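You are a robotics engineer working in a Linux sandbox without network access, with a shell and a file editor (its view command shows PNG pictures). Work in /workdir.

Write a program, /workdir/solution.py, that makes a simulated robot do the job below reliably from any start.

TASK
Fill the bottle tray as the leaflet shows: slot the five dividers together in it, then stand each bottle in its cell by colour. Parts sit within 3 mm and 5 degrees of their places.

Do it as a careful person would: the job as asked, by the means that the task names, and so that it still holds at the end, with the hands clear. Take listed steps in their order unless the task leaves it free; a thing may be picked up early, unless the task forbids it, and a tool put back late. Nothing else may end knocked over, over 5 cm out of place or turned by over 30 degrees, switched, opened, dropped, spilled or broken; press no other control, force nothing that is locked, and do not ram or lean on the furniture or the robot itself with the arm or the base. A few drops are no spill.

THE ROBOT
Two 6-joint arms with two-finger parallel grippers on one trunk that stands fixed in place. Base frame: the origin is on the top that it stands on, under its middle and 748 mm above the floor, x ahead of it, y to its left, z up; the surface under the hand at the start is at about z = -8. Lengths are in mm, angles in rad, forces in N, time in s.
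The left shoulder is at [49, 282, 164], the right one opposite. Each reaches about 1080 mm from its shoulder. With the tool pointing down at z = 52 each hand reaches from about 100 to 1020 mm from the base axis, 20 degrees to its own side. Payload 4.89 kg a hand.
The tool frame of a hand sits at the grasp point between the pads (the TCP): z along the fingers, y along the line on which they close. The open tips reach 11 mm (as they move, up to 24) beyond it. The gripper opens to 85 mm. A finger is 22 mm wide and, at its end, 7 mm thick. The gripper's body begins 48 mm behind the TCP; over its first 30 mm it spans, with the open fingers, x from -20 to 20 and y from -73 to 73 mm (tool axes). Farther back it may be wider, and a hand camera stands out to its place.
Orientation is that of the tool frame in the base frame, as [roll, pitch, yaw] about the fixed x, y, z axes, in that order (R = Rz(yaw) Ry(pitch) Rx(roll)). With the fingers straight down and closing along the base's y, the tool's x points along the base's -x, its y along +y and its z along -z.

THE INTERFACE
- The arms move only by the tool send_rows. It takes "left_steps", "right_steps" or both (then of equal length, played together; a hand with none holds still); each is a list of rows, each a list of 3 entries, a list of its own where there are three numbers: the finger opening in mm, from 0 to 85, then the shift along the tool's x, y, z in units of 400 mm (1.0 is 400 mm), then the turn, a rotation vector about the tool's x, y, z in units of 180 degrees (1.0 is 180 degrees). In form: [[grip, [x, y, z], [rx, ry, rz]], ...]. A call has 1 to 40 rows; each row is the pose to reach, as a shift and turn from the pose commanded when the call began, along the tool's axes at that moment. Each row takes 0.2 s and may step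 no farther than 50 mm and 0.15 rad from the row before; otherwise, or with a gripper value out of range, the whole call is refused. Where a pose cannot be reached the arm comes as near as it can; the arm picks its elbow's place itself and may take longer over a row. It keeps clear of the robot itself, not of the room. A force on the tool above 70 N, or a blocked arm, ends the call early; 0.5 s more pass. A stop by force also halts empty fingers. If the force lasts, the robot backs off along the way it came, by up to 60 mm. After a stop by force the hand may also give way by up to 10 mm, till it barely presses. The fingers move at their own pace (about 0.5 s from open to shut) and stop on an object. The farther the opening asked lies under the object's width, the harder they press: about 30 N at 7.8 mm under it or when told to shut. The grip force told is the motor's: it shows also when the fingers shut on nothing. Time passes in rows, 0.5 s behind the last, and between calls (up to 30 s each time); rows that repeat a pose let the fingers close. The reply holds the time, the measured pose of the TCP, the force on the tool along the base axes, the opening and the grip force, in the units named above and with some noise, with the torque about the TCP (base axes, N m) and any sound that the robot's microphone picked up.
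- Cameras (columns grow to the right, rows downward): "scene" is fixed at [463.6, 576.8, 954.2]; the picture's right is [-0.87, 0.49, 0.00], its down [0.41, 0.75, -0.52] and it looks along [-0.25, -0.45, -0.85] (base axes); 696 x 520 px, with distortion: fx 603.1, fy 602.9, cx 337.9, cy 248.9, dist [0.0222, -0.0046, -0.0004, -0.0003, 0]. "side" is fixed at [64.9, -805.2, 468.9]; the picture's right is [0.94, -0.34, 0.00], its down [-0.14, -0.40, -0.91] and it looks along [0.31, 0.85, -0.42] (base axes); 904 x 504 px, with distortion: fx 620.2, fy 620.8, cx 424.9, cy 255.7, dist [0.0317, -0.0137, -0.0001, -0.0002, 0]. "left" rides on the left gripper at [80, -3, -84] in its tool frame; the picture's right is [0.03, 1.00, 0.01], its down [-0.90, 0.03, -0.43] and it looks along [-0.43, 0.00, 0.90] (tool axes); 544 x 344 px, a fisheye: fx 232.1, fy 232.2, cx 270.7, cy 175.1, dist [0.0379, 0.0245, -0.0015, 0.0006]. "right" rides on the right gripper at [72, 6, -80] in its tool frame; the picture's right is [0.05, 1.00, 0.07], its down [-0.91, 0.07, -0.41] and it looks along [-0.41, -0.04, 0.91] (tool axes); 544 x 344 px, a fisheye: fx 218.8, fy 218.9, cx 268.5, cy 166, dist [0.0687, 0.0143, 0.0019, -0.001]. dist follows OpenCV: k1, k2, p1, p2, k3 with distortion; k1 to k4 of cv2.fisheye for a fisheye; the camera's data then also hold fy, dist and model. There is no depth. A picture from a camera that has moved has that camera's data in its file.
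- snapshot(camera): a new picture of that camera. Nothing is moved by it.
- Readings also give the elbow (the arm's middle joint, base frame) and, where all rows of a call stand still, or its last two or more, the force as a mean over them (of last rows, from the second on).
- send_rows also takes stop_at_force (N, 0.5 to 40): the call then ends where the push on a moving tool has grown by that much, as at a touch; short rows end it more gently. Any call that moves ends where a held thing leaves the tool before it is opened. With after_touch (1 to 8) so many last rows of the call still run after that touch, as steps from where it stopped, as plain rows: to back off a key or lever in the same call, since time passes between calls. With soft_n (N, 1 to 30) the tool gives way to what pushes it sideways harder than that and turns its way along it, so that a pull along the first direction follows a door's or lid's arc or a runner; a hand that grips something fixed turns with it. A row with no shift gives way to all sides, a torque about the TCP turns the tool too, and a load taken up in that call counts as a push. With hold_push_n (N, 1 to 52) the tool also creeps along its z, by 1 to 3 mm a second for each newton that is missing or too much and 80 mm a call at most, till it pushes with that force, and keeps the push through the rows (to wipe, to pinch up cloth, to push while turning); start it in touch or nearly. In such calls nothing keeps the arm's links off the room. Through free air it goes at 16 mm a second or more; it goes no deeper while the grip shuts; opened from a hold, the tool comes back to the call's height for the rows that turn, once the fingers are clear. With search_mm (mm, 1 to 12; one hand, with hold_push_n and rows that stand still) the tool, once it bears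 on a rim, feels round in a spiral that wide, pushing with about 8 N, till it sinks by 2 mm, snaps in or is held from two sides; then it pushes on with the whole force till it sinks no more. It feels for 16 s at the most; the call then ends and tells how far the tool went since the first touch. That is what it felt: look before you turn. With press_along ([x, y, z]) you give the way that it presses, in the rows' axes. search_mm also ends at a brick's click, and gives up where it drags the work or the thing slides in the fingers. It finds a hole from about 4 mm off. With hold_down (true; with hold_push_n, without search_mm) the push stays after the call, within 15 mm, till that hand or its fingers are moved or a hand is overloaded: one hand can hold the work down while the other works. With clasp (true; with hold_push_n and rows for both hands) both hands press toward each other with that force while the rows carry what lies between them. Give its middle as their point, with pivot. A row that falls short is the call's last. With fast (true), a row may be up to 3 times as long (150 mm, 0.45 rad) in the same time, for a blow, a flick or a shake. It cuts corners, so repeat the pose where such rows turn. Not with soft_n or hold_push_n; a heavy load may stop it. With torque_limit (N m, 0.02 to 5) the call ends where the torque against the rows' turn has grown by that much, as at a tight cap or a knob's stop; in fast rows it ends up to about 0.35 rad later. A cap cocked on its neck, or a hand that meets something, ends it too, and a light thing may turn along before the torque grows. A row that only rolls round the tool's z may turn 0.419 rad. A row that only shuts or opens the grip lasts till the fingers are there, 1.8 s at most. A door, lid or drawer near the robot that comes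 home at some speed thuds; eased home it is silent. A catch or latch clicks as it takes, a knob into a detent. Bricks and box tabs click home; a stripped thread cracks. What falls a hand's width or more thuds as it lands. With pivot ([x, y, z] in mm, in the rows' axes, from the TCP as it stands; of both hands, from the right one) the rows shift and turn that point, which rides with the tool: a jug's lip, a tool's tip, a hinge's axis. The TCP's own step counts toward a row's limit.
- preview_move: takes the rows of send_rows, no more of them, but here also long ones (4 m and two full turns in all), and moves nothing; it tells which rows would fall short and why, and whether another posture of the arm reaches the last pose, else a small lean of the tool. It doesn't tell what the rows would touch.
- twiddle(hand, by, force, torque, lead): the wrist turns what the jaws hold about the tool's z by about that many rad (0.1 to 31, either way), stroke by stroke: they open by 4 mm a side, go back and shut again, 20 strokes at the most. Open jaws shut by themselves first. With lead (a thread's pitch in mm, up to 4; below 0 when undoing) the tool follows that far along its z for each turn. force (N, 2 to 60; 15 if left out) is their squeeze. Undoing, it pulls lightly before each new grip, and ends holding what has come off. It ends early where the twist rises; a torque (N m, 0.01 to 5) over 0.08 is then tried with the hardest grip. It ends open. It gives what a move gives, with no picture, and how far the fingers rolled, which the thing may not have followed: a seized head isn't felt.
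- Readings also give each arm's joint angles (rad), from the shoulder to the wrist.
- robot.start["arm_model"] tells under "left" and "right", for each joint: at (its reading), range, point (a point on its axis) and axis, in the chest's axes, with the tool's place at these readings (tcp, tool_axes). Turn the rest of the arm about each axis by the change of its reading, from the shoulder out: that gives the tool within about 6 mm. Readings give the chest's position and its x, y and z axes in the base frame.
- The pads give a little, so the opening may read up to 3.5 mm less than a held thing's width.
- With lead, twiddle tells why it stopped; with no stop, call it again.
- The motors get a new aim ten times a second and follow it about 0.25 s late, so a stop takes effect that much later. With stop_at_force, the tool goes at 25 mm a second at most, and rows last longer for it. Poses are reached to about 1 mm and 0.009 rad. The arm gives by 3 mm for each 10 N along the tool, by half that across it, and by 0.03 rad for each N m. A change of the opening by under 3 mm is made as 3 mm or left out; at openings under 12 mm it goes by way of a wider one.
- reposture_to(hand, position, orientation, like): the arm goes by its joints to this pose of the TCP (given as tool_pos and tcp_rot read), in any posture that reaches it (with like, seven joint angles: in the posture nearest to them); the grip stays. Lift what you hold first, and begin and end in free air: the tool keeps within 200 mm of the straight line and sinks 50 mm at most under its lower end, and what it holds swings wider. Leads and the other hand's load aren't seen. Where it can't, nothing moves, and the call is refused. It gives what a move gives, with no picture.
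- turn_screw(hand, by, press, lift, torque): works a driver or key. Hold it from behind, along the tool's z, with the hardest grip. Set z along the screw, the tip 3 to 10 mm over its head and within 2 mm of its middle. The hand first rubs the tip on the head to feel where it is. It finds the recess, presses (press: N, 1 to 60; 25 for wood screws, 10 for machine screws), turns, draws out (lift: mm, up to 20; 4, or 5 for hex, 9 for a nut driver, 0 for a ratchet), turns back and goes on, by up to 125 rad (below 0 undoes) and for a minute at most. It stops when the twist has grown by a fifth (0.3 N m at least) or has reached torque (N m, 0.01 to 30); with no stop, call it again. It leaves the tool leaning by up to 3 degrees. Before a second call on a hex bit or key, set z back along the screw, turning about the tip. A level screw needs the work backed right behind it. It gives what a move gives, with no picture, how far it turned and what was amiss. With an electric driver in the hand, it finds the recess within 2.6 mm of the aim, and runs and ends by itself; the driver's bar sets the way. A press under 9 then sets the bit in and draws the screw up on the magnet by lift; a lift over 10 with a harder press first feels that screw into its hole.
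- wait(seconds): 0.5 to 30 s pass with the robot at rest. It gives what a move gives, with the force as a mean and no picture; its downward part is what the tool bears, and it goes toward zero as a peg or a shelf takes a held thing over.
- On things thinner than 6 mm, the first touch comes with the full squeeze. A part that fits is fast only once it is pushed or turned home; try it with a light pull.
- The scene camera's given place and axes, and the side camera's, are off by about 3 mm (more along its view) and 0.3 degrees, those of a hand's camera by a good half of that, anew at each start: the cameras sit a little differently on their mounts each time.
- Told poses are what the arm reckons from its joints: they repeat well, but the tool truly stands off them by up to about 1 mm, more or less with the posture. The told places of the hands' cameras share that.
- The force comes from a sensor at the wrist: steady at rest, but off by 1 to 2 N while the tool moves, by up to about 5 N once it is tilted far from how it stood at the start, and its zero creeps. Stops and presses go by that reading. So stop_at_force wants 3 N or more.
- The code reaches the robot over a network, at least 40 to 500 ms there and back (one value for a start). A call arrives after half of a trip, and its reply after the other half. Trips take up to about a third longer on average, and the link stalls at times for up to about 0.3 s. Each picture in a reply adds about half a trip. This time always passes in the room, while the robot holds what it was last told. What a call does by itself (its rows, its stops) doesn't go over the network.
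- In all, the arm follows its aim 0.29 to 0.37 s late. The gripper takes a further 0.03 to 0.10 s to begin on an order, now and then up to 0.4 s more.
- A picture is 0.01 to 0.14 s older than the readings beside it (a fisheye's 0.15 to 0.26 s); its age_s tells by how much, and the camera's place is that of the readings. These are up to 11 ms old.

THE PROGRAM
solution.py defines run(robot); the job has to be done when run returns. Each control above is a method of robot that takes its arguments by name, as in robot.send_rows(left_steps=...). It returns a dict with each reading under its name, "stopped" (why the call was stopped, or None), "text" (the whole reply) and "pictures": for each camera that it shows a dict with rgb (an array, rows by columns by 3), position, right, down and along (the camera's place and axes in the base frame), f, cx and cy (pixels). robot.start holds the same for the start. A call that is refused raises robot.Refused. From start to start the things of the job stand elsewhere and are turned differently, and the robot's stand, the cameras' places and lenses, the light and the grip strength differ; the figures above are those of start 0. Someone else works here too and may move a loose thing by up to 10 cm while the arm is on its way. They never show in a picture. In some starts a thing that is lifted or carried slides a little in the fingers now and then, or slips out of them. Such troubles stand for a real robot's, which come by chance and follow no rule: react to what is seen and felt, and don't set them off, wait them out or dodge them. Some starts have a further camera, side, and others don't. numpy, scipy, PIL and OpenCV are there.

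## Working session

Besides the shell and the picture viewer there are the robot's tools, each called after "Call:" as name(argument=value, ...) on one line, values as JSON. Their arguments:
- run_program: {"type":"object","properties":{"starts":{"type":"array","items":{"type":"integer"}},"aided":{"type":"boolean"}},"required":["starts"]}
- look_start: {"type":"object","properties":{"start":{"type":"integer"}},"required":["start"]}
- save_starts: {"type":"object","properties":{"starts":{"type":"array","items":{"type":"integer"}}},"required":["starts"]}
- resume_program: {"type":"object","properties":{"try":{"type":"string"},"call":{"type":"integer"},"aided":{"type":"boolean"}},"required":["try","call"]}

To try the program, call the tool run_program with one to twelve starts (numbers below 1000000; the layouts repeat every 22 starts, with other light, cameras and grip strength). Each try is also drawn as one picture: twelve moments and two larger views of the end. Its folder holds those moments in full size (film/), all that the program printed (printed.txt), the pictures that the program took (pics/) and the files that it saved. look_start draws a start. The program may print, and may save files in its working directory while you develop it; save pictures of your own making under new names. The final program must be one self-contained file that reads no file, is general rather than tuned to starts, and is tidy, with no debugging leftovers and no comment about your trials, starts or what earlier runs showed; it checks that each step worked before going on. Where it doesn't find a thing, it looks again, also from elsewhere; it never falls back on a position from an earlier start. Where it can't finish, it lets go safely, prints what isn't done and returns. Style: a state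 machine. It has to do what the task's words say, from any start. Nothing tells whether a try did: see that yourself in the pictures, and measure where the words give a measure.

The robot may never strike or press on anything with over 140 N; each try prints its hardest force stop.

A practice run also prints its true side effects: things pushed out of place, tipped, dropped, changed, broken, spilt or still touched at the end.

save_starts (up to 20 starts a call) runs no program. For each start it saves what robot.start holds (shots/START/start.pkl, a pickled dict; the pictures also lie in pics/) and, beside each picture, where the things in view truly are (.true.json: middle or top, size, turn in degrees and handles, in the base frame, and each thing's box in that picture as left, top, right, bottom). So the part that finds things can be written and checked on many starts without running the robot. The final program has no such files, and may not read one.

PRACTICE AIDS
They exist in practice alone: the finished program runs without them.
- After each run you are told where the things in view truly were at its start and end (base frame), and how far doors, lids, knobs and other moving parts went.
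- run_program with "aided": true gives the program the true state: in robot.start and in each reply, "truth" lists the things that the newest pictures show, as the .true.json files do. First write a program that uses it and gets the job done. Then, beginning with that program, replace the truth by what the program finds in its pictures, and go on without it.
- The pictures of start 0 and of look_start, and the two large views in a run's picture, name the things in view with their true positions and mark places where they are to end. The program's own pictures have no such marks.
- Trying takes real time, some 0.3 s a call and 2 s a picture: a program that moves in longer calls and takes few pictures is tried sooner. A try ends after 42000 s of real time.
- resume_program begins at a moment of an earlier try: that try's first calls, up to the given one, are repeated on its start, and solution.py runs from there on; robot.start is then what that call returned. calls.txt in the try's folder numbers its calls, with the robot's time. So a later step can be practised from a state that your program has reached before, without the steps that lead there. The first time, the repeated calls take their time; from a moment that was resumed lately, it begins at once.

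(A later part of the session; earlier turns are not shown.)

```bash
cd /workdir; mkdir -p dev; cat > dev/tr.py <<'E'
import json,glob,pickle,numpy as np
def truth(s):
    out=[]
    for f in glob.glob(f'/workdir/shots/{s}/pics/*.true.json'):
        for t in json.load(open(f))['things']:
            if not any(o['name']==t['name'] and o['centre']==t['centre'] for o in out): out.append(t)
    return sorted(out,key=lambda t:(t['name'],t['centre']))
def start(s): return pickle.load(open(f'/workdir/shots/{s}/start.pkl','rb'))
if __name__=='__main__':
  for s in range(19):
    d=start(s)
    print('==',s,d['left_tool_pos'],d['right_tool_pos'],d['left_tcp_rot'],d['right_tcp_rot'],d['chest position'])
    for c,p in d['pictures'].items(): print('   ',c,p['position'],p['along'],p['f'],p['rgb'].shape,p['model'])
    T=truth(s)
    for t in T:
        if 'bottle tray'==t['name'] or 'bottle' not in t['name']: print('   ',t['name'],t['centre'],t['size'],t['yaw'],t['foot_top_z'])
    print('   ',[(t['name'][:2],int(t['centre'][0]),int(t['centre'][1])) for t in T if t['name'].endswith('bottle')], set(tuple(t['size']) for t in T if t['name'].endswith('bottle')))
E
python3 dev/tr.py
```

```text
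== 0 [605.8, 241.1, 245.1] [514.6, -223.8, 313.3] [3.14, 0.0, 3.138] [-3.142, 0.0, -3.141] [-0.1, -0.1, 163.9]
    scene [463.6 576.8 954.2] [-0.2524 -0.4547 -0.8541] 603.1 (520, 696, 3) radial
    right [ 441.3 -218.   392.2] [ 0.4113 -0.0398 -0.9106] 218.8 (344, 544, 3) fisheye
    left [525.4 238.3 329. ] [ 4.255e-01 -9.000e-04 -9.049e-01] 232.1 (344, 544, 3) fisheye
    side [  64.9 -805.2  468.9] [ 0.3052  0.8539 -0.4216] 620.2 (504, 904, 3) radial
    bottle tray [342.0, 88.0, 15.0] [254.0, 110.0, 46.0] -79.0 [-8.0, 38.0]
    long divider [262.0, 390.0, 27.0] [244.0, 4.0, 54.0] 32.0 [0.0, 54.0]
    short divider [228.0, 454.0, 35.0] [100.0, 4.0, 70.0] -147.0 [0.0, 70.0]
    short divider [247.0, 423.0, 35.0] [100.0, 4.0, 70.0] -147.0 [0.0, 70.0]
    short divider [287.0, 363.0, 35.0] [100.0, 4.0, 70.0] -147.0 [0.0, 70.0]
    short divider [306.0, 333.0, 35.0] [100.0, 4.0, 70.0] -147.0 [0.0, 70.0]
    [('fl', 186, -134), ('fl', 322, -357), ('le', 231, -98), ('le', 339, -94), ('pi', 116, 30), ('pi', 189, -355), ('ri', 366, -156), ('ri', 515, -182), ('si', 392, -227), ('si', 476, -32)] {(40.0, 40.0, 104.0)}
== 1 [687.4, 355.8, 276.3] [539.0, -156.7, 352.8] [3.141, 0.0, 3.14] [3.14, -0.002, 3.137] [0.2, 0.1, 164.0]
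    scene [ 393.5 -664.8  681.5] [-0.0949  0.7449 -0.6604] 624.4 (520, 696, 3) radial
    right [ 464.  -156.   435.2] [ 0.4551 -0.039  -0.8896] 235.5 (344, 544, 3) fisheye
    left [606. 360. 358.] [ 0.3914  0.0618 -0.9182] 224.7 (344, 544, 3) fisheye
    side [  -44.1 -1062.1   502.1] [ 0.2831  0.9119 -0.2972] 676.8 (504, 904, 3) radial
    bottle tray [231.0, 122.0, 23.0] [254.0, 110.0, 46.0] -46.0 [0.0, 46.0]
    long divider [300.0, 412.0, 35.0] [244.0, 4.0, 54.0] -26.0 [8.0, 62.0]
    short divider [269.0, 347.0, 43.0] [100.0, 4.0, 70.0] 154.0 [8.0, 78.0]
    short divider [285.0, 380.0, 43.0] [100.0, 4.0, 70.0] 154.0 [8.0, 78.0]
    short divider [316.0, 445.0, 43.0] [100.0, 4.0, 70.0] 154.0 [8.0, 78.0]
    short divider [331.0, 477.0, 43.0] [100.0, 4.0, 70.0] 154.0 [8.0, 78.0]
    [('fl', 375, -194), ('fl', 485, -180), ('le', 256, -180), ('le', 458, -52), ('pi', 177, -281), ('pi', 314, -289), ('ri', 303, -33), ('ri', 429, -129), ('si', 222, -133), ('si', 451, -279)] {(40.0, 40.0, 104.0)}
== 2 [504.7, 243.6, 308.9] [565.6, -288.9, 276.3] [3.141, 0.0, 3.141] [3.141, 0.0, 3.141] [0.0, 0.0, 164.1]
    scene [ 310.1 -725.6  626.6] [ 0.0598  0.7907 -0.6092] 649.9 (520, 696, 3) radial
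    right [ 490.2 -291.2  358.3] [ 0.4438  0.0021 -0.8962] 223.8 (344, 544, 3) fisheye
    left [422.2 248.9 391.5] [ 0.3637 -0.0666 -0.9291] 251.2 (344, 544, 3) fisheye
    side [141.9 911.6 366.7] [ 0.2824 -0.9212 -0.2677] 676.8 (504, 904, 3) radial
    bottle tray [290.0, 118.0, 18.0] [254.0, 110.0, 46.0] 21.0 [-5.0, 41.0]
    long divider [431.0, 359.0, 30.0] [244.0, 4.0, 54.0] -31.0 [3.0, 57.0]
    short divider [413.0, 286.0, 38.0] [100.0, 4.0, 70.0] 150.0 [3.0, 73.0]
    short divider [431.0, 317.0, 38.0] [100.0, 4.0, 70.0] 149.0 [3.0, 73.0]
    short divider [468.0, 379.0, 38.0] [100.0, 4.0, 70.0] -31.0 [3.0, 73.0]
    short divider [486.0, 410.0, 38.0] [100.0, 4.0, 70.0] 149.0 [3.0, 73.0]
    [('fl', 147, -305), ('fl', 477, -196), ('le', 291, -44), ('le', 483, 25), ('pi', 147, -138), ('pi', 202, -281), ('ri', 235, -174), ('ri', 492, -95), ('si', 342, -222), ('si', 418, -270)] {(40.0, 40.0, 104.0)}
== 3 [527.9, 190.6, 331.4] [595.9, -294.1, 311.1] [-3.142, 0.0, -3.141] [3.142, 0.002, 3.141] [-0.0, -0.0, 164.0]
    scene [ 274.6 -772.2  720.7] [ 0.1104  0.6998 -0.7057] 719.1 (520, 696, 3) radial
    right [ 511.8 -299.2  396.9] [ 0.4764 -0.0324 -0.8786] 224.7 (344, 544, 3) fisheye
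    left [443.3 191.7 417.6] [ 0.3782  0.0135 -0.9256] 242.2 (344, 544, 3) fisheye
    side [-84.5 736.5 434.6] [ 0.4682 -0.8147 -0.3422] 670.1 (504, 904, 3) radial
    bottle tray [261.0, 9.0, 15.0] [254.0, 110.0, 46.0] -153.0 [-8.0, 38.0]
    long divider [254.0, 258.0, 27.0] [244.0, 4.0, 54.0] 44.0 [0.0, 54.0]
    short divider [204.0, 310.0, 35.0] [100.0, 4.0, 70.0] -136.0 [0.0, 70.0]
    short divider [229.0, 284.0, 35.0] [100.0, 4.0, 70.0] -136.0 [0.0, 70.0]
    short divider [279.0, 232.0, 35.0] [100.0, 4.0, 70.0] -136.0 [0.0, 70.0]
    short divider [304.0, 206.0, 35.0] [100.0, 4.0, 70.0] -136.0 [0.0, 70.0]
    [('fl', 171, -171), ('fl', 439, 5), ('le', 360, -281), ('le', 412, -396), ('pi', 163, -252), ('pi', 249, -139), ('ri', 303, -274), ('ri', 438, -106), ('si', 352, -89), ('si', 508, -184)] {(40.0, 40.0, 104.0)}
== 4 [538.0, 262.1, 304.5] [523.4, -203.6, 351.7] [3.141, 0.0, -3.14] [3.141, 0.002, 3.14] [0.0, -0.2, 164.0]
    scene [ 434.7 -699.1  680.4] [-0.3008  0.7415 -0.5998] 625.3 (520, 696, 3) radial
    right [ 439.9 -202.7  438. ] [ 0.4038  0.0618 -0.9128] 240.8 (344, 544, 3) fisheye
    left [458.2 259.3 391.1] [ 0.4433  0.0503 -0.895 ] 233.2 (344, 544, 3) fisheye
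    side [118.7 969.5 428.1] [ 0.22   -0.9162 -0.3349] 670.1 (504, 904, 3) radial
    bottle tray [280.0, 155.0, 23.0] [254.0, 110.0, 46.0] 154.0 [0.0, 46.0]
    long divider [313.0, 385.0, 35.0] [244.0, 4.0, 54.0] -22.0 [8.0, 62.0]
    short divider [286.0, 318.0, 43.0] [100.0, 4.0, 70.0] -21.0 [8.0, 78.0]
    short divider [300.0, 351.0, 43.0] [100.0, 4.0, 70.0] 158.0 [8.0, 78.0]
    short divider [327.0, 418.0, 43.0] [100.0, 4.0, 70.0] 158.0 [8.0, 78.0]
    short divider [340.0, 451.0, 43.0] [100.0, 4.0, 70.0] 158.0 [8.0, 78.0]
    [('fl', 216, 28), ('fl', 368, -230), ('le', 193, -46), ('le', 443, 29), ('pi', 52, -165), ('pi', 421, -72), ('ri', 171, -291), ('ri', 189, -149), ('si', 321, -30), ('si', 368, -155)] {(40.0, 40.0, 104.0)}
== 5 [388.2, -9.3, 349.8] [479.5, -479.2, 341.7] [-3.141, 0.002, 3.141] [3.142, 0.0, -3.142] [-0.1, -0.1, 164.1]
    scene [  147.8 -1197.3   799.8] [ 0.1252  0.8157 -0.5647] 704.9 (520, 696, 3) radial
    right [ 400.4 -482.8  423.5] [ 0.3554  0.0665 -0.9323] 219.9 (344, 544, 3) fisheye
    left [312.7  -4.8 431.7] [ 0.4755 -0.0218 -0.8794] 238.4 (344, 544, 3) fisheye
    side [ 168.8 1039.   692.7] [ 0.0767 -0.8797 -0.4693] 690.4 (504, 904, 3) radial
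    bottle tray [253.0, -36.0, 21.0] [254.0, 110.0, 46.0] -79.0 [-2.0, 44.0]
    long divider [194.0, 224.0, 33.0] [244.0, 4.0, 54.0] -1.0 [6.0, 60.0]
    short divider [201.0, 152.0, 41.0] [100.0, 4.0, 70.0] 180.0 [6.0, 76.0]
    short divider [201.0, 188.0, 41.0] [100.0, 4.0, 70.0] 180.0 [6.0, 76.0]
    short divider [201.0, 260.0, 41.0] [100.0, 4.0, 70.0] 179.0 [6.0, 76.0]
    short divider [201.0, 296.0, 41.0] [100.0, 4.0, 70.0] 180.0 [6.0, 76.0]
    [('fl', 428, -179), ('fl', 542, -185), ('le', 90, -176), ('le', 343, -302), ('pi', 213, -364), ('pi', 397, -362), ('ri', 263, -523), ('ri', 487, -359), ('si', 337, -200), ('si', 438, -257)] {(40.0, 40.0, 104.0)}
== 6 [553.2, 92.8, 333.0] [315.3, -228.0, 227.2] [-3.141, 0.0, 3.142] [-3.142, 0.0, -3.141] [-0.1, 0.0, 164.0]
    scene [470.9 630.2 795.3] [-0.2872 -0.5374 -0.7929] 704.9 (520, 696, 3) radial
    right [ 235.5 -221.9  308.8] [ 0.3791  0.018  -0.9251] 227.1 (344, 544, 3) fisheye
    left [469.6  87.4 417.4] [ 0.4129  0.0428 -0.9098] 262.6 (344, 544, 3) fisheye
    side [  54.6  120.5 1063.4] [ 0.2329 -0.0986 -0.9675] 670.1 (504, 904, 3) radial
    bottle tray [299.0, 44.0, 22.0] [254.0, 110.0, 46.0] -87.0 [-1.0, 45.0]
    long divider [283.0, 299.0, 34.0] [244.0, 4.0, 54.0] -35.0 [7.0, 61.0]
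    short divider [242.0, 240.0, 42.0] [100.0, 4.0, 70.0] 145.0 [7.0, 77.0]
    short divider [262.0, 269.0, 42.0] [100.0, 4.0, 70.0] 145.0 [7.0, 77.0]
    short divider [303.0, 329.0, 42.0] [100.0, 4.0, 70.0] 145.0 [7.0, 77.0]
    short divider [324.0, 358.0, 42.0] [100.0, 4.0, 70.0] 145.0 [7.0, 77.0]
    [('fl', 216, -152), ('fl', 362, -138), ('le', 292, -122), ('le', 437, -62), ('pi', 256, -288), ('pi', 294, -187), ('ri', 109, -177), ('ri', 363, -239), ('si', 130, -308), ('si', 337, -427)] {(40.0, 40.0, 104.0)}
== 7 [474.7, -2.0, 247.7] [241.3, -304.7, 336.8] [-3.141, -0.002, -3.14] [3.142, 0.0, -3.142] [-0.1, -0.0, 164.1]
    scene [ 541.1 -694.9  896.9] [-0.3024  0.5125 -0.8037] 546.2 (520, 696, 3) radial
    right [ 157.9 -307.1  420.4] [ 0.4452 -0.0351 -0.8948] 232.8 (344, 544, 3) fisheye
    left [395.1  -4.3 332.4] [ 0.3903  0.0133 -0.9206] 245.7 (344, 544, 3) fisheye
    side [  201.3 -1082.5   388.7] [ 0.0574  0.9541 -0.294 ] 683.5 (504, 904, 3) radial
    bottle tray [280.0, -126.0, 15.0] [254.0, 110.0, 46.0] 12.0 [-8.0, 38.0]
    long divider [374.0, 190.0, 27.0] [244.0, 4.0, 54.0] 10.0 [0.0, 54.0]
    short divider [361.0, 261.0, 35.0] [100.0, 4.0, 70.0] -170.0 [0.0, 70.0]
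    short divider [367.0, 226.0, 35.0] [100.0, 4.0, 70.0] -170.0 [0.0, 70.0]
    short divider [380.0, 155.0, 35.0] [100.0, 4.0, 70.0] -170.0 [0.0, 70.0]
    short divider [386.0, 119.0, 35.0] [100.0, 4.0, 70.0] -170.0 [0.0, 70.0]
    [('fl', 278, -470), ('fl', 475, -253), ('le', 326, -222), ('le', 550, -385), ('pi', 281, -373), ('pi', 452, -163), ('ri', 162, -310), ('ri', 276, -539), ('si', 127, -191), ('si', 400, -279)] {(40.0, 40.0, 104.0)}
== 8 [592.9, 149.3, 255.4] [499.0, -255.4, 315.2] [3.141, 0.0, -3.141] [3.141, 0.0, -3.141] [-0.0, 0.2, 164.0]
    scene [202.4 706.4 692.3] [ 0.1472 -0.6711 -0.7266] 726.3 (520, 696, 3) radial
    right [ 422.3 -253.7  398.6] [ 0.4287 -0.0238 -0.9031] 242.7 (344, 544, 3) fisheye
    left [511.8 152.9 340.5] [ 0.4728 -0.0048 -0.8812] 238.1 (344, 544, 3) fisheye
    side [  205.9 -1084.1   626.7] [ 0.1161  0.9004 -0.4194] 683.5 (504, 904, 3) radial
    bottle tray [226.0, 80.0, 18.0] [254.0, 110.0, 46.0] 176.0 [-5.0, 41.0]
    long divider [329.0, 308.0, 30.0] [244.0, 4.0, 54.0] -18.0 [3.0, 57.0]
    short divider [307.0, 240.0, 38.0] [100.0, 4.0, 70.0] 162.0 [3.0, 73.0]
    short divider [318.0, 274.0, 38.0] [100.0, 4.0, 70.0] 162.0 [3.0, 73.0]
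    short divider [340.0, 342.0, 38.0] [100.0, 4.0, 70.0] 162.0 [3.0, 73.0]
    short divider [351.0, 377.0, 38.0] [100.0, 4.0, 70.0] 162.0 [3.0, 73.0]
    [('fl', 241, -36), ('fl', 283, -282), ('le', 390, -177), ('le', 488, -174), ('pi', 158, -313), ('pi', 303, -107), ('ri', 416, -61), ('ri', 424, 14), ('si', 121, -67), ('si', 178, -177)] {(40.0, 40.0, 104.0)}
== 9 [207.7, 914.1, 339.2] [473.7, 29.5, 309.6] [-3.141, 0.0, -3.141] [-3.141, 0.0, 3.142] [-0.1, 0.0, 164.0]
    scene [-342.9 2009.   932.4] [ 0.3878 -0.7115 -0.586 ] 704.9 (520, 696, 3) radial
    right [397.2  31.4 390.9] [ 0.4988 -0.0172 -0.8665] 238.3 (344, 544, 3) fisheye
    left [132.5 910.6 423.1] [ 0.3526 -0.0696 -0.9332] 232.6 (344, 544, 3) fisheye
    side [-653.3 1504.7  583.3] [ 0.7875 -0.4719 -0.3965] 670.1 (504, 904, 3) radial
    bottle tray [298.0, 1070.0, 18.0] [254.0, 110.0, 46.0] 45.0 [-5.0, 41.0]
    long divider [320.0, 1359.0, 30.0] [244.0, 4.0, 54.0] 1.0 [3.0, 57.0]
    short divider [318.0, 1431.0, 38.0] [100.0, 4.0, 70.0] -179.0 [3.0, 73.0]
    short divider [319.0, 1395.0, 38.0] [100.0, 4.0, 70.0] 2.0 [3.0, 73.0]
    short divider [320.0, 1323.0, 38.0] [100.0, 4.0, 70.0] -179.0 [3.0, 73.0]
    short divider [321.0, 1287.0, 38.0] [100.0, 4.0, 70.0] -179.0 [3.0, 73.0]
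    [('fl', 123, 945), ('fl', 185, 850), ('le', 271, 762), ('le', 304, 930), ('pi', 68, 846), ('pi', 380, 839), ('ri', 160, 676), ('ri', 217, 923), ('si', 252, 684), ('si', 433, 888)] {(40.0, 40.0, 104.0)}
== 10 [530.1, 183.7, 308.9] [538.7, -157.1, 258.3] [-3.142, 0.002, -3.14] [3.142, 0.0, -3.142] [-0.0, -0.0, 164.0]
    scene [391.4 814.8 728.3] [-0.1687 -0.6766 -0.7168] 649.5 (520, 696, 3) radial
    right [ 460.4 -150.8  343. ] [ 0.4666  0.0136 -0.8843] 239.7 (344, 544, 3) fisheye
    left [453.4 185.4 395.7] [ 0.4344  0.002  -0.9007] 231.0 (344, 544, 3) fisheye
    side [-117.  1253.1  555.6] [ 0.2759 -0.8967 -0.3461] 663.4 (504, 904, 3) radial
    bottle tray [266.0, 131.0, 21.0] [254.0, 110.0, 46.0] -95.0 [-2.0, 44.0]
    long divider [294.0, 427.0, 33.0] [244.0, 4.0, 54.0] -24.0 [6.0, 60.0]
    short divider [265.0, 361.0, 41.0] [100.0, 4.0, 70.0] 156.0 [6.0, 76.0]
    short divider [279.0, 394.0, 41.0] [100.0, 4.0, 70.0] 156.0 [6.0, 76.0]
    short divider [308.0, 460.0, 41.0] [100.0, 4.0, 70.0] 156.0 [6.0, 76.0]
    short divider [322.0, 493.0, 41.0] [100.0, 4.0, 70.0] 156.0 [6.0, 76.0]
    [('fl', 253, -45), ('fl', 329, -211), ('le', 134, -157), ('le', 406, -215), ('pi', 133, -12), ('pi', 228, -106), ('ri', 370, 74), ('ri', 557, -27), ('si', 384, -152), ('si', 389, -291)] {(40.0, 40.0, 104.0)}
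== 11 [474.6, -6.8, 277.6] [537.2, -388.9, 265.8] [-3.141, 0.0, 3.141] [3.142, 0.0, 3.141] [0.0, 0.2, 164.2]
    scene [419.7 601.8 794.9] [-0.0984 -0.6499 -0.7537] 535.5 (520, 696, 3) radial
    right [ 455.1 -391.1  350.4] [ 0.4573  0.0493 -0.8879] 234.1 (344, 544, 3) fisheye
    left [394.  -12.2 362.6] [ 0.4881  0.0137 -0.8727] 229.2 (344, 544, 3) fisheye
    side [  72.8 -857.2  541.7] [ 0.2623  0.858  -0.4416] 683.5 (504, 904, 3) radial
    bottle tray [256.0, 18.0, 15.0] [254.0, 110.0, 46.0] 8.0 [-8.0, 38.0]
    long divider [225.0, 244.0, 27.0] [244.0, 4.0, 54.0] 43.0 [0.0, 54.0]
    short divider [177.0, 297.0, 35.0] [100.0, 4.0, 70.0] -137.0 [0.0, 70.0]
    short divider [201.0, 271.0, 35.0] [100.0, 4.0, 70.0] -137.0 [0.0, 70.0]
    short divider [250.0, 218.0, 35.0] [100.0, 4.0, 70.0] -137.0 [0.0, 70.0]
    short divider [274.0, 191.0, 35.0] [100.0, 4.0, 70.0] -137.0 [0.0, 70.0]
    [('fl', 399, -324), ('fl', 489, 15), ('le', 209, -286), ('le', 269, -280), ('pi', 504, -146), ('pi', 604, -119), ('ri', 414, -201), ('ri', 432, -113), ('si', 255, -149), ('si', 374, -128)] {(40.0, 40.0, 104.0)}
== 12 [645.7, 199.8, 284.6] [617.6, -352.9, 285.5] [3.141, 0.0, -3.141] [3.14, 0.002, -3.141] [0.0, -0.0, 164.1]
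    scene [ -532.8 -1017.3  1321.3] [ 0.5167  0.5537 -0.653 ] 719.1 (520, 696, 3) radial
    right [ 540.8 -347.1  365.1] [ 0.4218  0.0706 -0.904 ] 248.6 (344, 544, 3) fisheye
    left [571.1 200.7 366.8] [ 0.4352 -0.0279 -0.8999] 249.4 (344, 544, 3) fisheye
    side [ -70.8 1311.5  508.7] [ 0.2541 -0.9245 -0.2841] 683.5 (504, 904, 3) radial
    bottle tray [256.0, 85.0, 19.0] [254.0, 110.0, 46.0] -93.0 [-4.0, 42.0]
    leaflet [639.0, 122.0, 128.0] [420.0, 193.0, 265.0] -94.0 [-4.0, 261.0]
    long divider [301.0, 351.0, 31.0] [244.0, 4.0, 54.0] -15.0 [4.0, 58.0]
    short divider [283.0, 281.0, 39.0] [100.0, 4.0, 70.0] 165.0 [4.0, 74.0]
    short divider [292.0, 316.0, 39.0] [100.0, 4.0, 70.0] 165.0 [4.0, 74.0]
    short divider [310.0, 386.0, 39.0] [100.0, 4.0, 70.0] 165.0 [4.0, 74.0]
    short divider [319.0, 421.0, 39.0] [100.0, 4.0, 70.0] 166.0 [4.0, 74.0]
    [('fl', 404, -198), ('fl', 462, -236), ('le', 490, -101), ('pi', 404, -132), ('pi', 446, -28), ('ri', 253, -108), ('ri', 276, -288), ('si', 122, -51), ('si', 325, -209)] {(40.0, 40.0, 104.0)}
== 13 [474.5, -6.7, 255.7] [355.0, -315.8, 341.4] [3.141, 0.0, 3.142] [3.14, 0.0, 3.141] [-0.1, 0.0, 163.9]
    scene [  33.7 -880.9 1079.8] [ 0.2182  0.6385 -0.7381] 669.7 (520, 696, 3) radial
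    right [ 274.  -310.7  420.8] [ 0.4672  0.0553 -0.8824] 227.5 (344, 544, 3) fisheye
    left [394.   -5.2 341.5] [ 0.3638  0.0237 -0.9312] 243.4 (344, 544, 3) fisheye
    side [122.7 873.7 398.2] [ 0.2345 -0.9131 -0.3335] 626.7 (504, 904, 3) radial
    bottle tray [343.0, 4.0, 21.0] [254.0, 110.0, 46.0] 92.0 [-2.0, 44.0]
    long divider [327.0, 344.0, 33.0] [244.0, 4.0, 54.0] 8.0 [6.0, 60.0]
    short divider [318.0, 415.0, 41.0] [100.0, 4.0, 70.0] -172.0 [6.0, 76.0]
    short divider [323.0, 380.0, 41.0] [100.0, 4.0, 70.0] -172.0 [6.0, 76.0]
    short divider [332.0, 308.0, 41.0] [100.0, 4.0, 70.0] -172.0 [6.0, 76.0]
    short divider [337.0, 273.0, 41.0] [100.0, 4.0, 70.0] -172.0 [6.0, 76.0]
    [('fl', 204, -414), ('fl', 367, -249), ('le', 153, -54), ('le', 592, -170), ('pi', 482, -364), ('pi', 493, -295), ('ri', 257, -215), ('ri', 287, -316), ('si', 155, -318), ('si', 328, -167)] {(40.0, 40.0, 104.0)}
== 14 [423.7, 551.6, 382.2] [549.0, -361.5, 291.0] [3.14, 0.002, 3.141] [-3.142, 0.002, 3.14] [0.1, 0.0, 164.0]
    scene [  103.  -1293.4  1254.6] [ 0.109   0.7537 -0.6481] 704.9 (520, 696, 3) radial
    right [ 467.  -356.5  371.4] [ 0.505   0.0292 -0.8626] 216.1 (344, 544, 3) fisheye
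    left [350.7 556.5 462.4] [ 0.425  -0.0478 -0.904 ] 256.1 (344, 544, 3) fisheye
    side [ -59.3  197.8 1124. ] [ 0.3728 -0.043  -0.9269] 523.0 (504, 904, 3) radial
    bottle tray [219.0, 51.0, 21.0] [254.0, 110.0, 46.0] 169.0 [-2.0, 44.0]
    long divider [371.0, 375.0, 33.0] [244.0, 4.0, 54.0] -7.0 [6.0, 60.0]
    short divider [362.0, 303.0, 41.0] [100.0, 4.0, 70.0] 173.0 [6.0, 76.0]
    short divider [366.0, 339.0, 41.0] [100.0, 4.0, 70.0] 173.0 [6.0, 76.0]
    short divider [375.0, 410.0, 41.0] [100.0, 4.0, 70.0] 173.0 [6.0, 76.0]
    short divider [380.0, 446.0, 41.0] [100.0, 4.0, 70.0] 173.0 [6.0, 76.0]
    [('fl', 449, -207), ('fl', 558, -171), ('le', 272, -204), ('le', 428, -83), ('pi', 326, -142), ('pi', 417, -344), ('ri', 180, -135), ('ri', 354, -352), ('si', 272, -380), ('si', 385, -127)] {(40.0, 40.0, 104.0)}
== 15 [604.6, 253.2, 283.3] [655.9, -283.4, 283.7] [-3.141, 0.002, 3.142] [3.142, -0.002, 3.141] [-0.1, -0.1, 163.9]
    scene [330.3 750.6 723.3] [ 0.008  -0.6889 -0.7248] 684.3 (520, 696, 3) radial
    right [ 580.1 -277.8  366.8] [ 0.4234  0.047  -0.9047] 226.7 (344, 544, 3) fisheye
    left [521.8 253.2 367.2] [ 0.4843  0.0208 -0.8747] 255.4 (344, 544, 3) fisheye
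    side [  64.8 1612.3  507. ] [ 0.1979 -0.955  -0.2209] 683.5 (504, 904, 3) radial
    bottle tray [294.0, 60.0, 22.0] [254.0, 110.0, 46.0] -105.0 [-1.0, 45.0]
    long divider [348.0, 299.0, 34.0] [244.0, 4.0, 54.0] 2.0 [7.0, 61.0]
    short divider [345.0, 371.0, 42.0] [100.0, 4.0, 70.0] -178.0 [7.0, 77.0]
    short divider [347.0, 335.0, 42.0] [100.0, 4.0, 70.0] -178.0 [7.0, 77.0]
    short divider [350.0, 263.0, 42.0] [100.0, 4.0, 70.0] -178.0 [7.0, 77.0]
    short divider [351.0, 227.0, 42.0] [100.0, 4.0, 70.0] -178.0 [7.0, 77.0]
    [('fl', 124, -211), ('fl', 258, -134), ('le', 452, -168), ('le', 466, -275), ('pi', 112, -29), ('pi', 270, -263), ('ri', 198, -223), ('ri', 387, -247), ('si', 266, -333), ('si', 392, -27)] {(40.0, 40.0, 104.0)}
== 16 [531.4, 179.0, 339.5] [558.0, -394.3, 263.9] [-3.141, -0.001, 3.14] [3.141, 0.002, -3.142] [-0.2, 0.0, 164.0]
    scene [234.1 887.2 740.2] [-0.0329 -0.7767 -0.629 ] 618.1 (520, 696, 3) radial
    right [ 476.4 -391.8  346.4] [ 0.4541 -0.0719 -0.8881] 248.9 (344, 544, 3) fisheye
    left [447.2 174.4 424.3] [ 0.4158  0.0441 -0.9084] 229.9 (344, 544, 3) fisheye
    side [  -4.3 1709.6  704.4] [ 0.0987 -0.9397 -0.3275] 697.3 (504, 904, 3) radial
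    bottle tray [231.0, 153.0, 20.0] [254.0, 110.0, 46.0] -7.0 [-3.0, 43.0]
    long divider [301.0, 353.0, 32.0] [244.0, 4.0, 54.0] 21.0 [5.0, 59.0]
    short divider [275.0, 421.0, 40.0] [100.0, 4.0, 70.0] -159.0 [5.0, 75.0]
    short divider [288.0, 387.0, 40.0] [100.0, 4.0, 70.0] -159.0 [5.0, 75.0]
    short divider [314.0, 320.0, 40.0] [100.0, 4.0, 70.0] -159.0 [5.0, 75.0]
    short divider [327.0, 286.0, 40.0] [100.0, 4.0, 70.0] -159.0 [5.0, 75.0]
    [('fl', 24, -198), ('fl', 133, -76), ('le', 11, -91), ('le', 382, -27), ('pi', 206, -306), ('pi', 256, -130), ('ri', 309, -212), ('ri', 313, -277), ('si', 264, -370), ('si', 388, -198)] {(40.0, 40.0, 104.0)}
== 17 [556.7, 69.9, 353.2] [434.4, -355.1, 318.5] [-3.142, 0.0, -3.142] [3.141, 0.002, 3.14] [-0.1, 0.2, 164.0]
    scene [ 361.2 1081.4  807.9] [-0.0872 -0.815  -0.5728] 719.1 (520, 696, 3) radial
    right [ 355.  -355.   403.4] [ 0.3937  0.0535 -0.9176] 238.6 (344, 544, 3) fisheye
    left [476.5  69.7 440.2] [ 0.3962  0.0456 -0.9171] 226.1 (344, 544, 3) fisheye
    side [-38.9 828.8 385.8] [ 0.3303 -0.9018 -0.2787] 683.5 (504, 904, 3) radial
    bottle tray [322.0, 47.0, 22.0] [254.0, 110.0, 46.0] -69.0 [-1.0, 45.0]
    long divider [414.0, 309.0, 34.0] [244.0, 4.0, 54.0] -36.0 [7.0, 61.0]
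    short divider [369.0, 253.0, 42.0] [100.0, 4.0, 70.0] 144.0 [7.0, 77.0]
    short divider [390.0, 282.0, 42.0] [100.0, 4.0, 70.0] 144.0 [7.0, 77.0]
    short divider [432.0, 341.0, 42.0] [100.0, 4.0, 70.0] 144.0 [7.0, 77.0]
    short divider [454.0, 370.0, 42.0] [100.0, 4.0, 70.0] 144.0 [7.0, 77.0]
    [('fl', 386, -178), ('fl', 497, -307), ('le', 171, -290), ('le', 574, -200), ('pi', 238, -123), ('pi', 464, -120), ('ri', 129, -77), ('ri', 262, -389), ('si', 261, -241), ('si', 437, -258)] {(40.0, 40.0, 104.0)}
== 18 [552.2, 98.7, 271.4] [610.9, -345.2, 290.1] [3.141, 0.0, -3.14] [3.14, 0.002, 3.141] [0.1, -0.1, 164.2]
    scene [ 427.7 -838.6  676. ] [-0.1648  0.7769 -0.6077] 564.6 (520, 696, 3) radial
    right [ 530.2 -341.6  375.1] [ 0.4767  0.0227 -0.8788] 245.6 (344, 544, 3) fisheye
    left [473.1  94.1 356.3] [ 0.4456 -0.0342 -0.8946] 254.2 (344, 544, 3) fisheye
    side [  -81.1 -1252.6   587.8] [ 0.2781  0.8996 -0.3368] 676.8 (504, 904, 3) radial
    bottle tray [312.0, 59.0, 19.0] [254.0, 110.0, 46.0] -86.0 [-4.0, 42.0]
    long divider [247.0, 313.0, 31.0] [244.0, 4.0, 54.0] 43.0 [4.0, 58.0]
    short divider [198.0, 365.0, 39.0] [100.0, 4.0, 70.0] -137.0 [4.0, 74.0]
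    short divider [223.0, 339.0, 39.0] [100.0, 4.0, 70.0] -137.0 [4.0, 74.0]
    short divider [272.0, 286.0, 39.0] [100.0, 4.0, 70.0] -137.0 [4.0, 74.0]
    short divider [296.0, 260.0, 39.0] [100.0, 4.0, 70.0] -137.0 [4.0, 74.0]
    [('fl', 314, -184), ('fl', 477, -206), ('le', 265, -368), ('le', 556, -198), ('pi', 392, -255), ('pi', 435, -48), ('ri', 104, -71), ('ri', 531, -145), ('si', 391, -368), ('si', 401, -117)] {(40.0, 40.0, 104.0)}
```

```bash
cd /workdir; python3 -c "
import cv2,numpy as np
ims=[cv2.resize(cv2.imread(f'shots/{s}/pics/000_scene.png'),(600,448)) for s in range(1,10)]
cv2.imwrite('dev/m1.png',np.vstack([np.hstack(ims[i*3:i*3+3]) for i in range(3)]))
"
```

```text
(no output)
```

View /workdir/dev/m1.png

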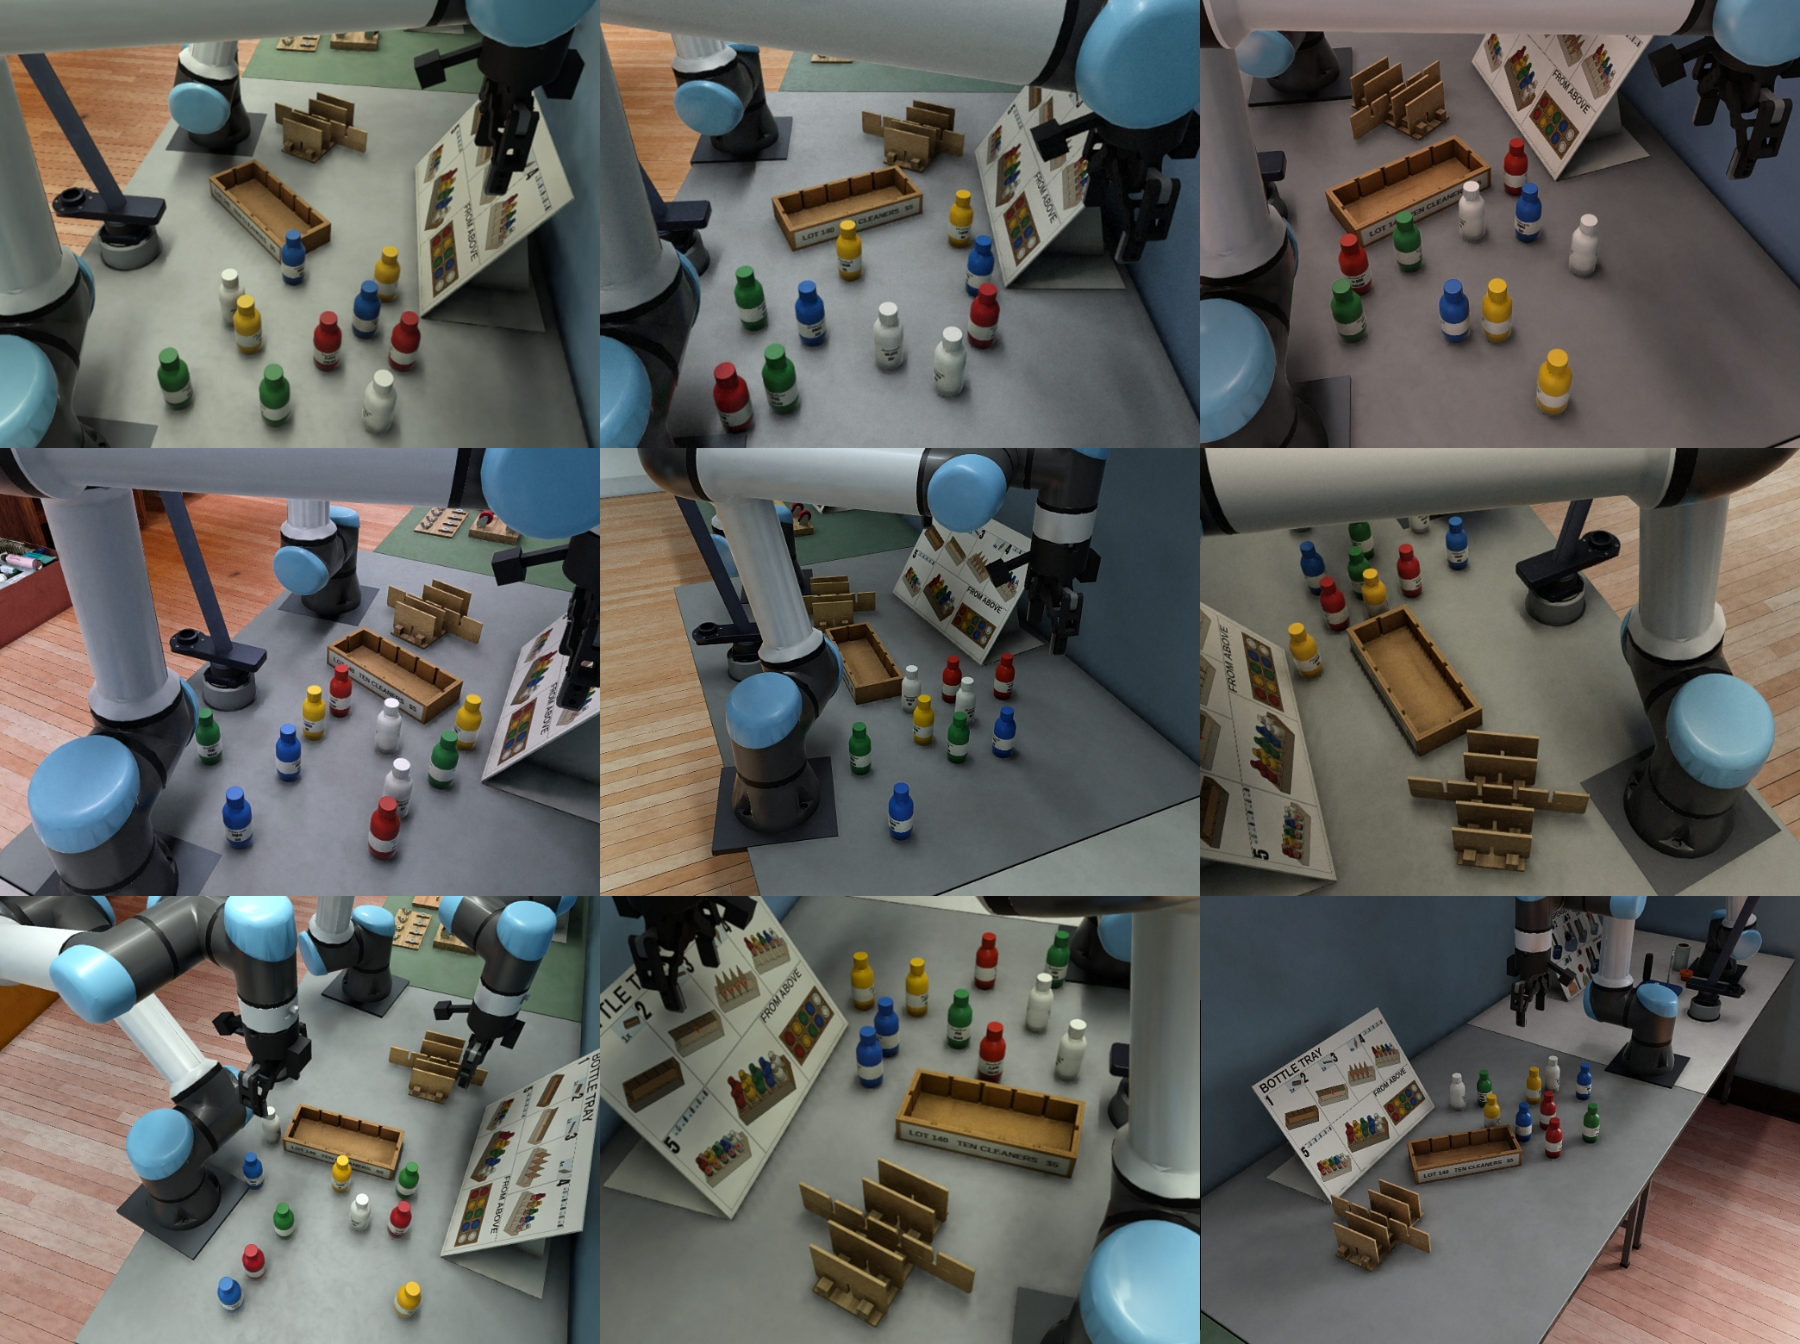

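```bash
cd /workdir; python3 -c "
import cv2,numpy as np
ims=[cv2.resize(cv2.imread(f'shots/{s}/pics/000_scene.png'),(600,448)) for s in range(10,19)]
cv2.imwrite('dev/m1.png',np.vstack([np.hstack(ims[i*3:i*3+3]) for i in range(3)]))
import sys; sys.path.insert(0,'dev')
from tr import *
for s in range(19):
    d=start(s); m=d['arm_model']; print(s,m['left']['point'][0],m['right']['point'][0],d['left_joint angles'],d['right_joint angles'])
"
```

```text
0 [60.0, 420.0, 0.0] [60.0, -420.0, 0.0] [0.082, 0.185, 0.0, 1.63, 1.813, 1.573, 0.079] [0.134, -0.031, 0.0, 1.689, 1.656, 1.571, 0.134]
1 [60.0, 420.0, 0.0] [60.0, -420.0, 0.0] [-0.112, 0.305, 0.0, 1.396, 1.702, 1.571, -0.113] [0.255, 0.089, 0.0, 1.463, 1.552, 1.569, 0.26]
2 [60.0, 420.0, 0.0] [60.0, -420.0, 0.0] [0.094, -0.072, 0.0, 1.737, 1.665, 1.571, 0.093] [-0.007, 0.045, 0.0, 1.705, 1.751, 1.571, -0.007]
3 [60.0, 420.0, 0.0] [60.0, -420.0, 0.0] [0.195, 0.028, 0.0, 1.583, 1.611, 1.571, 0.195] [-0.016, 0.101, 0.0, 1.555, 1.658, 1.571, -0.016]
4 [60.0, 420.0, 0.0] [60.0, -420.0, 0.0] [0.049, -0.01, 0.0, 1.689, 1.679, 1.571, 0.051] [0.171, 0.003, 0.0, 1.557, 1.56, 1.571, 0.173]
5 [60.0, 420.0, 0.0] [60.0, -420.0, 0.0] [0.667, 0.073, 0.0, 1.487, 1.562, 1.571, 0.667] [-0.463, -0.213, 0.0, 1.773, 1.56, 1.571, -0.461]
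6 [60.0, 420.0, 0.0] [60.0, -420.0, 0.0] [0.358, 0.199, 0.0, 1.386, 1.587, 1.571, 0.358] [0.211, -0.478, 0.0, 2.234, 1.756, 1.571, 0.213]
7 [60.0, 420.0, 0.0] [60.0, -420.0, 0.0] [0.565, 0.225, 0.0, 1.574, 1.798, 1.571, 0.567] [-0.106, -0.803, 0.0, 2.063, 1.262, 1.571, -0.106]
8 [60.0, 420.0, 0.0] [60.0, -420.0, 0.0] [0.244, 0.234, 0.0, 1.543, 1.777, 1.571, 0.244] [0.07, -0.098, 0.0, 1.744, 1.646, 1.571, 0.07]
9 [60.0, 420.0, 0.0] [60.0, -420.0, 0.0] [-1.543, 0.014, 0.0, 1.576, 1.592, 1.571, -1.543] [0.606, 0.248, 0.0, 1.384, 1.634, 1.571, 0.606]
10 [60.0, 420.0, 0.0] [60.0, -420.0, 0.0] [0.208, 0.044, 0.0, 1.623, 1.669, 1.571, 0.209] [0.255, 0.11, 0.0, 1.681, 1.792, 1.571, 0.255]
11 [60.0, 420.0, 0.0] [60.0, -420.0, 0.0] [0.572, 0.22, 0.0, 1.503, 1.723, 1.571, 0.572] [-0.22, -0.058, 0.0, 1.836, 1.778, 1.571, -0.22]
12 [60.0, 420.0, 0.0] [60.0, -420.0, 0.0] [0.145, 0.291, 0.0, 1.395, 1.686, 1.571, 0.145] [-0.122, 0.134, 0.0, 1.583, 1.719, 1.569, -0.12]
13 [60.0, 420.0, 0.0] [60.0, -420.0, 0.0] [0.572, 0.227, 0.0, 1.55, 1.778, 1.571, 0.572] [-0.105, -0.508, 0.0, 1.955, 1.447, 1.569, -0.105]
14 [60.0, 420.0, 0.0] [60.0, -420.0, 0.0] [-0.702, -0.3, 0.0, 1.733, 1.435, 1.571, -0.702] [-0.157, -0.033, 0.0, 1.747, 1.714, 1.571, -0.155]
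15 [60.0, 420.0, 0.0] [60.0, -420.0, 0.0] [0.059, 0.155, 0.0, 1.566, 1.723, 1.571, 0.059] [0.005, 0.257, 0.0, 1.44, 1.695, 1.571, 0.003]
16 [60.0, 420.0, 0.0] [60.0, -420.0, 0.0] [0.216, 0.049, 0.0, 1.539, 1.587, 1.571, 0.216] [-0.22, -0.007, 0.0, 1.792, 1.787, 1.571, -0.22]
17 [60.0, 420.0, 0.0] [60.0, -420.0, 0.0] [0.391, 0.241, 0.0, 1.283, 1.524, 1.571, 0.391] [-0.188, -0.328, 0.0, 1.915, 1.588, 1.571, -0.188]
18 [60.0, 420.0, 0.0] [60.0, -420.0, 0.0] [0.349, 0.204, 0.0, 1.538, 1.744, 1.571, 0.349] [-0.11, 0.119, 0.0, 1.59, 1.709, 1.569, -0.11]
```

View /workdir/dev/m1.png

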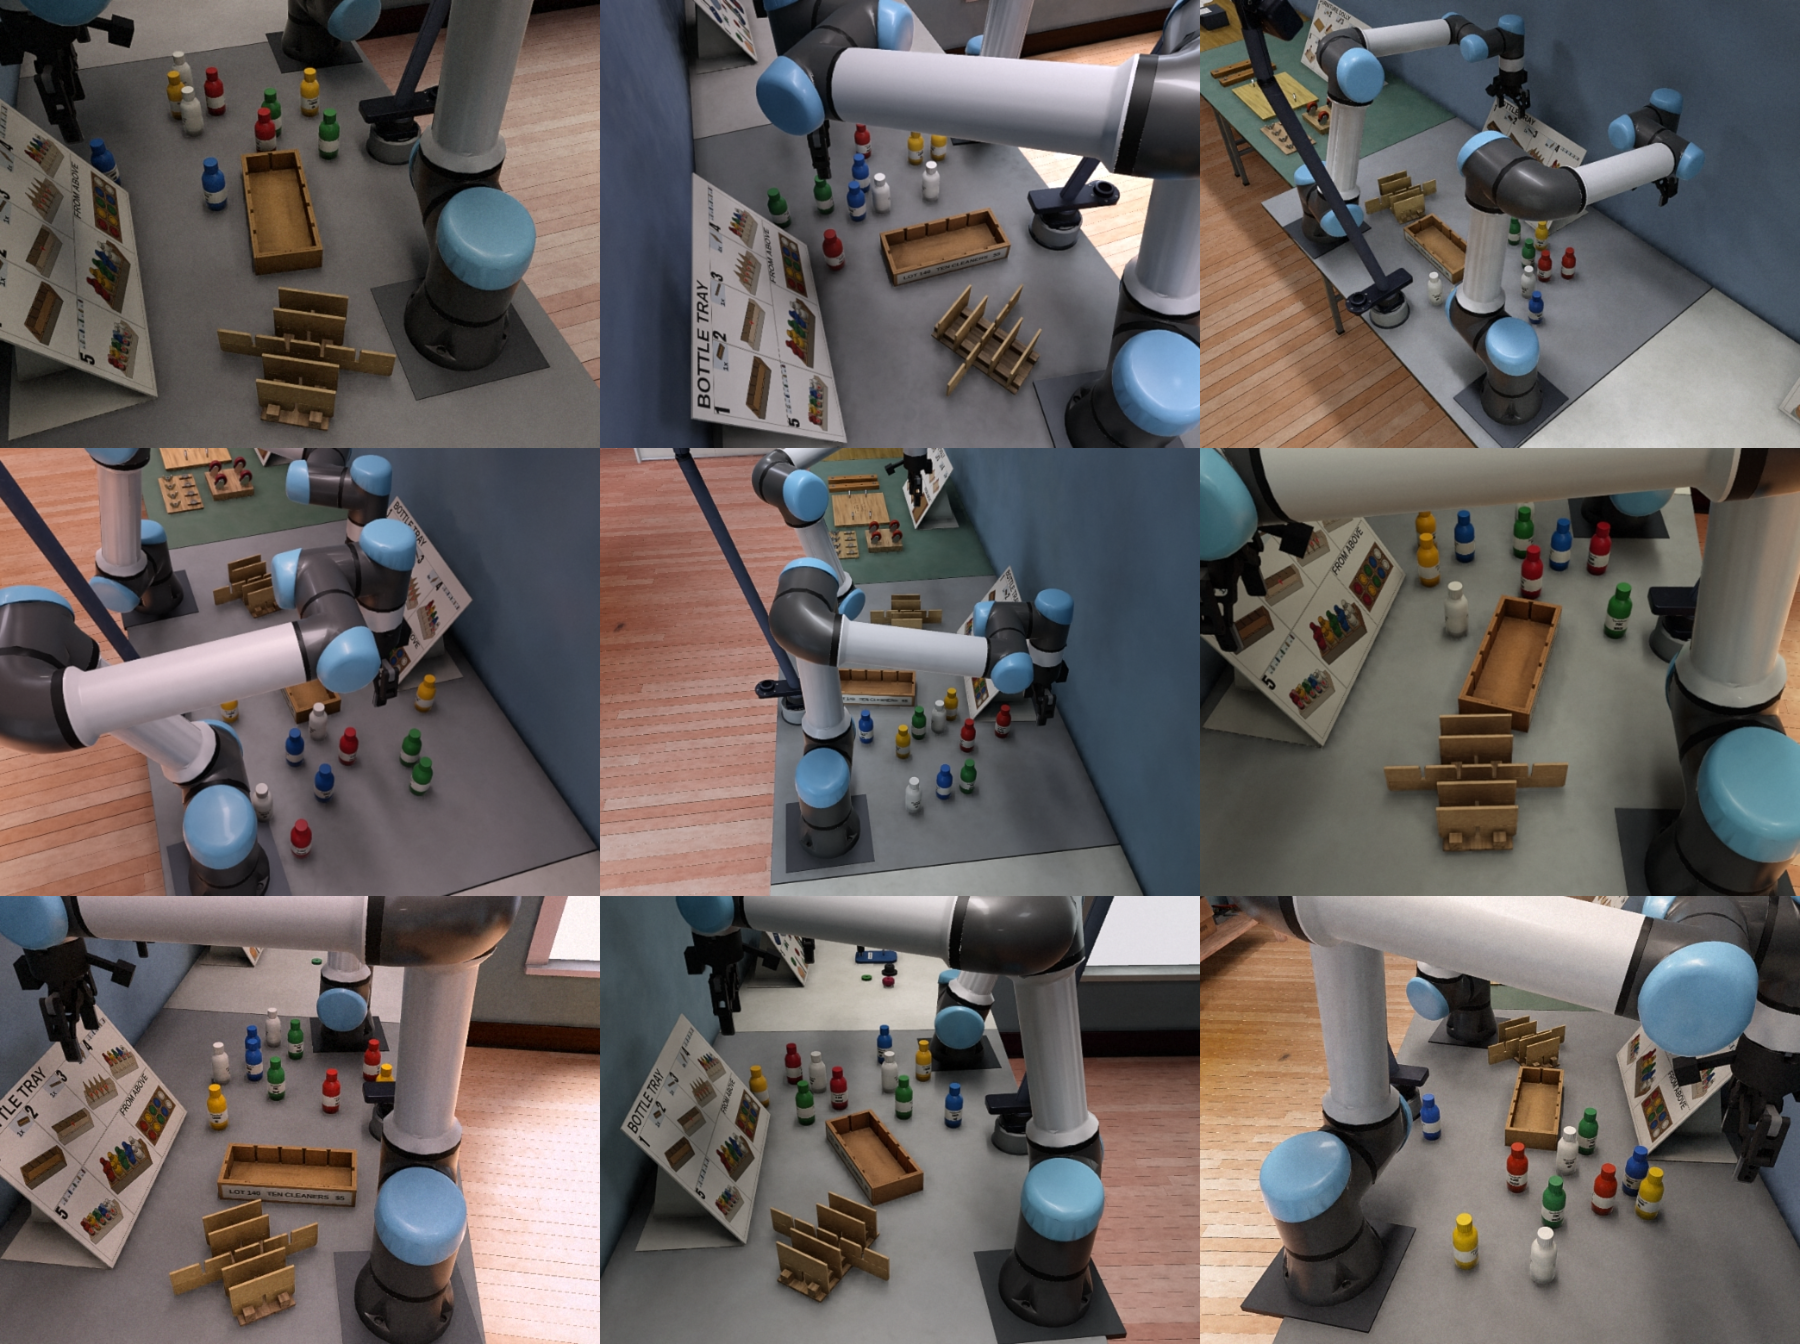

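Call:
save_starts(starts=[20,21,22,23,31,41,53,63])

```text
shots/20: start.pkl, pics/000_scene.true.json, pics/000_right.true.json, pics/000_left.true.json, pics/000_side.true.json
shots/21: start.pkl, pics/000_scene.true.json, pics/000_right.true.json, pics/000_left.true.json, pics/000_side.true.json
shots/22: start.pkl, pics/000_scene.true.json, pics/000_right.true.json, pics/000_left.true.json, pics/000_side.true.json
shots/23: start.pkl, pics/000_scene.true.json, pics/000_right.true.json, pics/000_left.true.json, pics/000_side.true.json
shots/31: start.pkl, pics/000_scene.true.json, pics/000_right.true.json, pics/000_left.true.json, pics/000_side.true.json
shots/41: start.pkl, pics/000_scene.true.json, pics/000_right.true.json, pics/000_left.true.json, pics/000_side.true.json
shots/53: start.pkl, pics/000_scene.true.json, pics/000_right.true.json, pics/000_left.true.json, pics/000_side.true.json
shots/63: start.pkl, pics/000_scene.true.json, pics/000_right.true.json, pics/000_left.true.json, pics/000_side.true.json
```

Call:
look_start(start=8)

```text
time_s: 0.0
left_tool_pos: [592.9, 149.3, 255.4]
left_tcp_rot: [3.141, 0.0, -3.141]
left_wrist_force: [0.0, 0.0, 0.0]
left_ft_torque: [0.0, 0.0, 0.0]
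left_grip_width: 85.3
left_grip_force: 0.0
left_joint angles: [0.244, 0.234, 0.0, 1.543, 1.777, 1.571, 0.244]
left_elbow: [154.0, 389.0, 577.0]
right_tool_pos: [499.0, -255.4, 315.2]
right_tcp_rot: [3.141, 0.0, -3.141]
right_wrist_force: [0.0, 0.0, 0.0]
right_ft_torque: [0.0, 0.0, 0.0]
right_grip_width: 85.3
right_grip_force: 0.1
right_joint angles: [0.07, -0.098, 0.0, 1.744, 1.646, 1.571, 0.07]
right_elbow: [18.1, -416.0, 586.9]
chest position: [-0.0, 0.2, 164.0]
chest axes: [[1.0, -0.0004, 0.0], [0.0004, 1.0, 0.0], [0.0, 0.0, 1.0]]
pictures: runs/003_start8/pics/000_scene.png, runs/003_start8/pics/000_right.png, runs/003_start8/pics/000_left.png, runs/003_start8/pics/000_side.png
```

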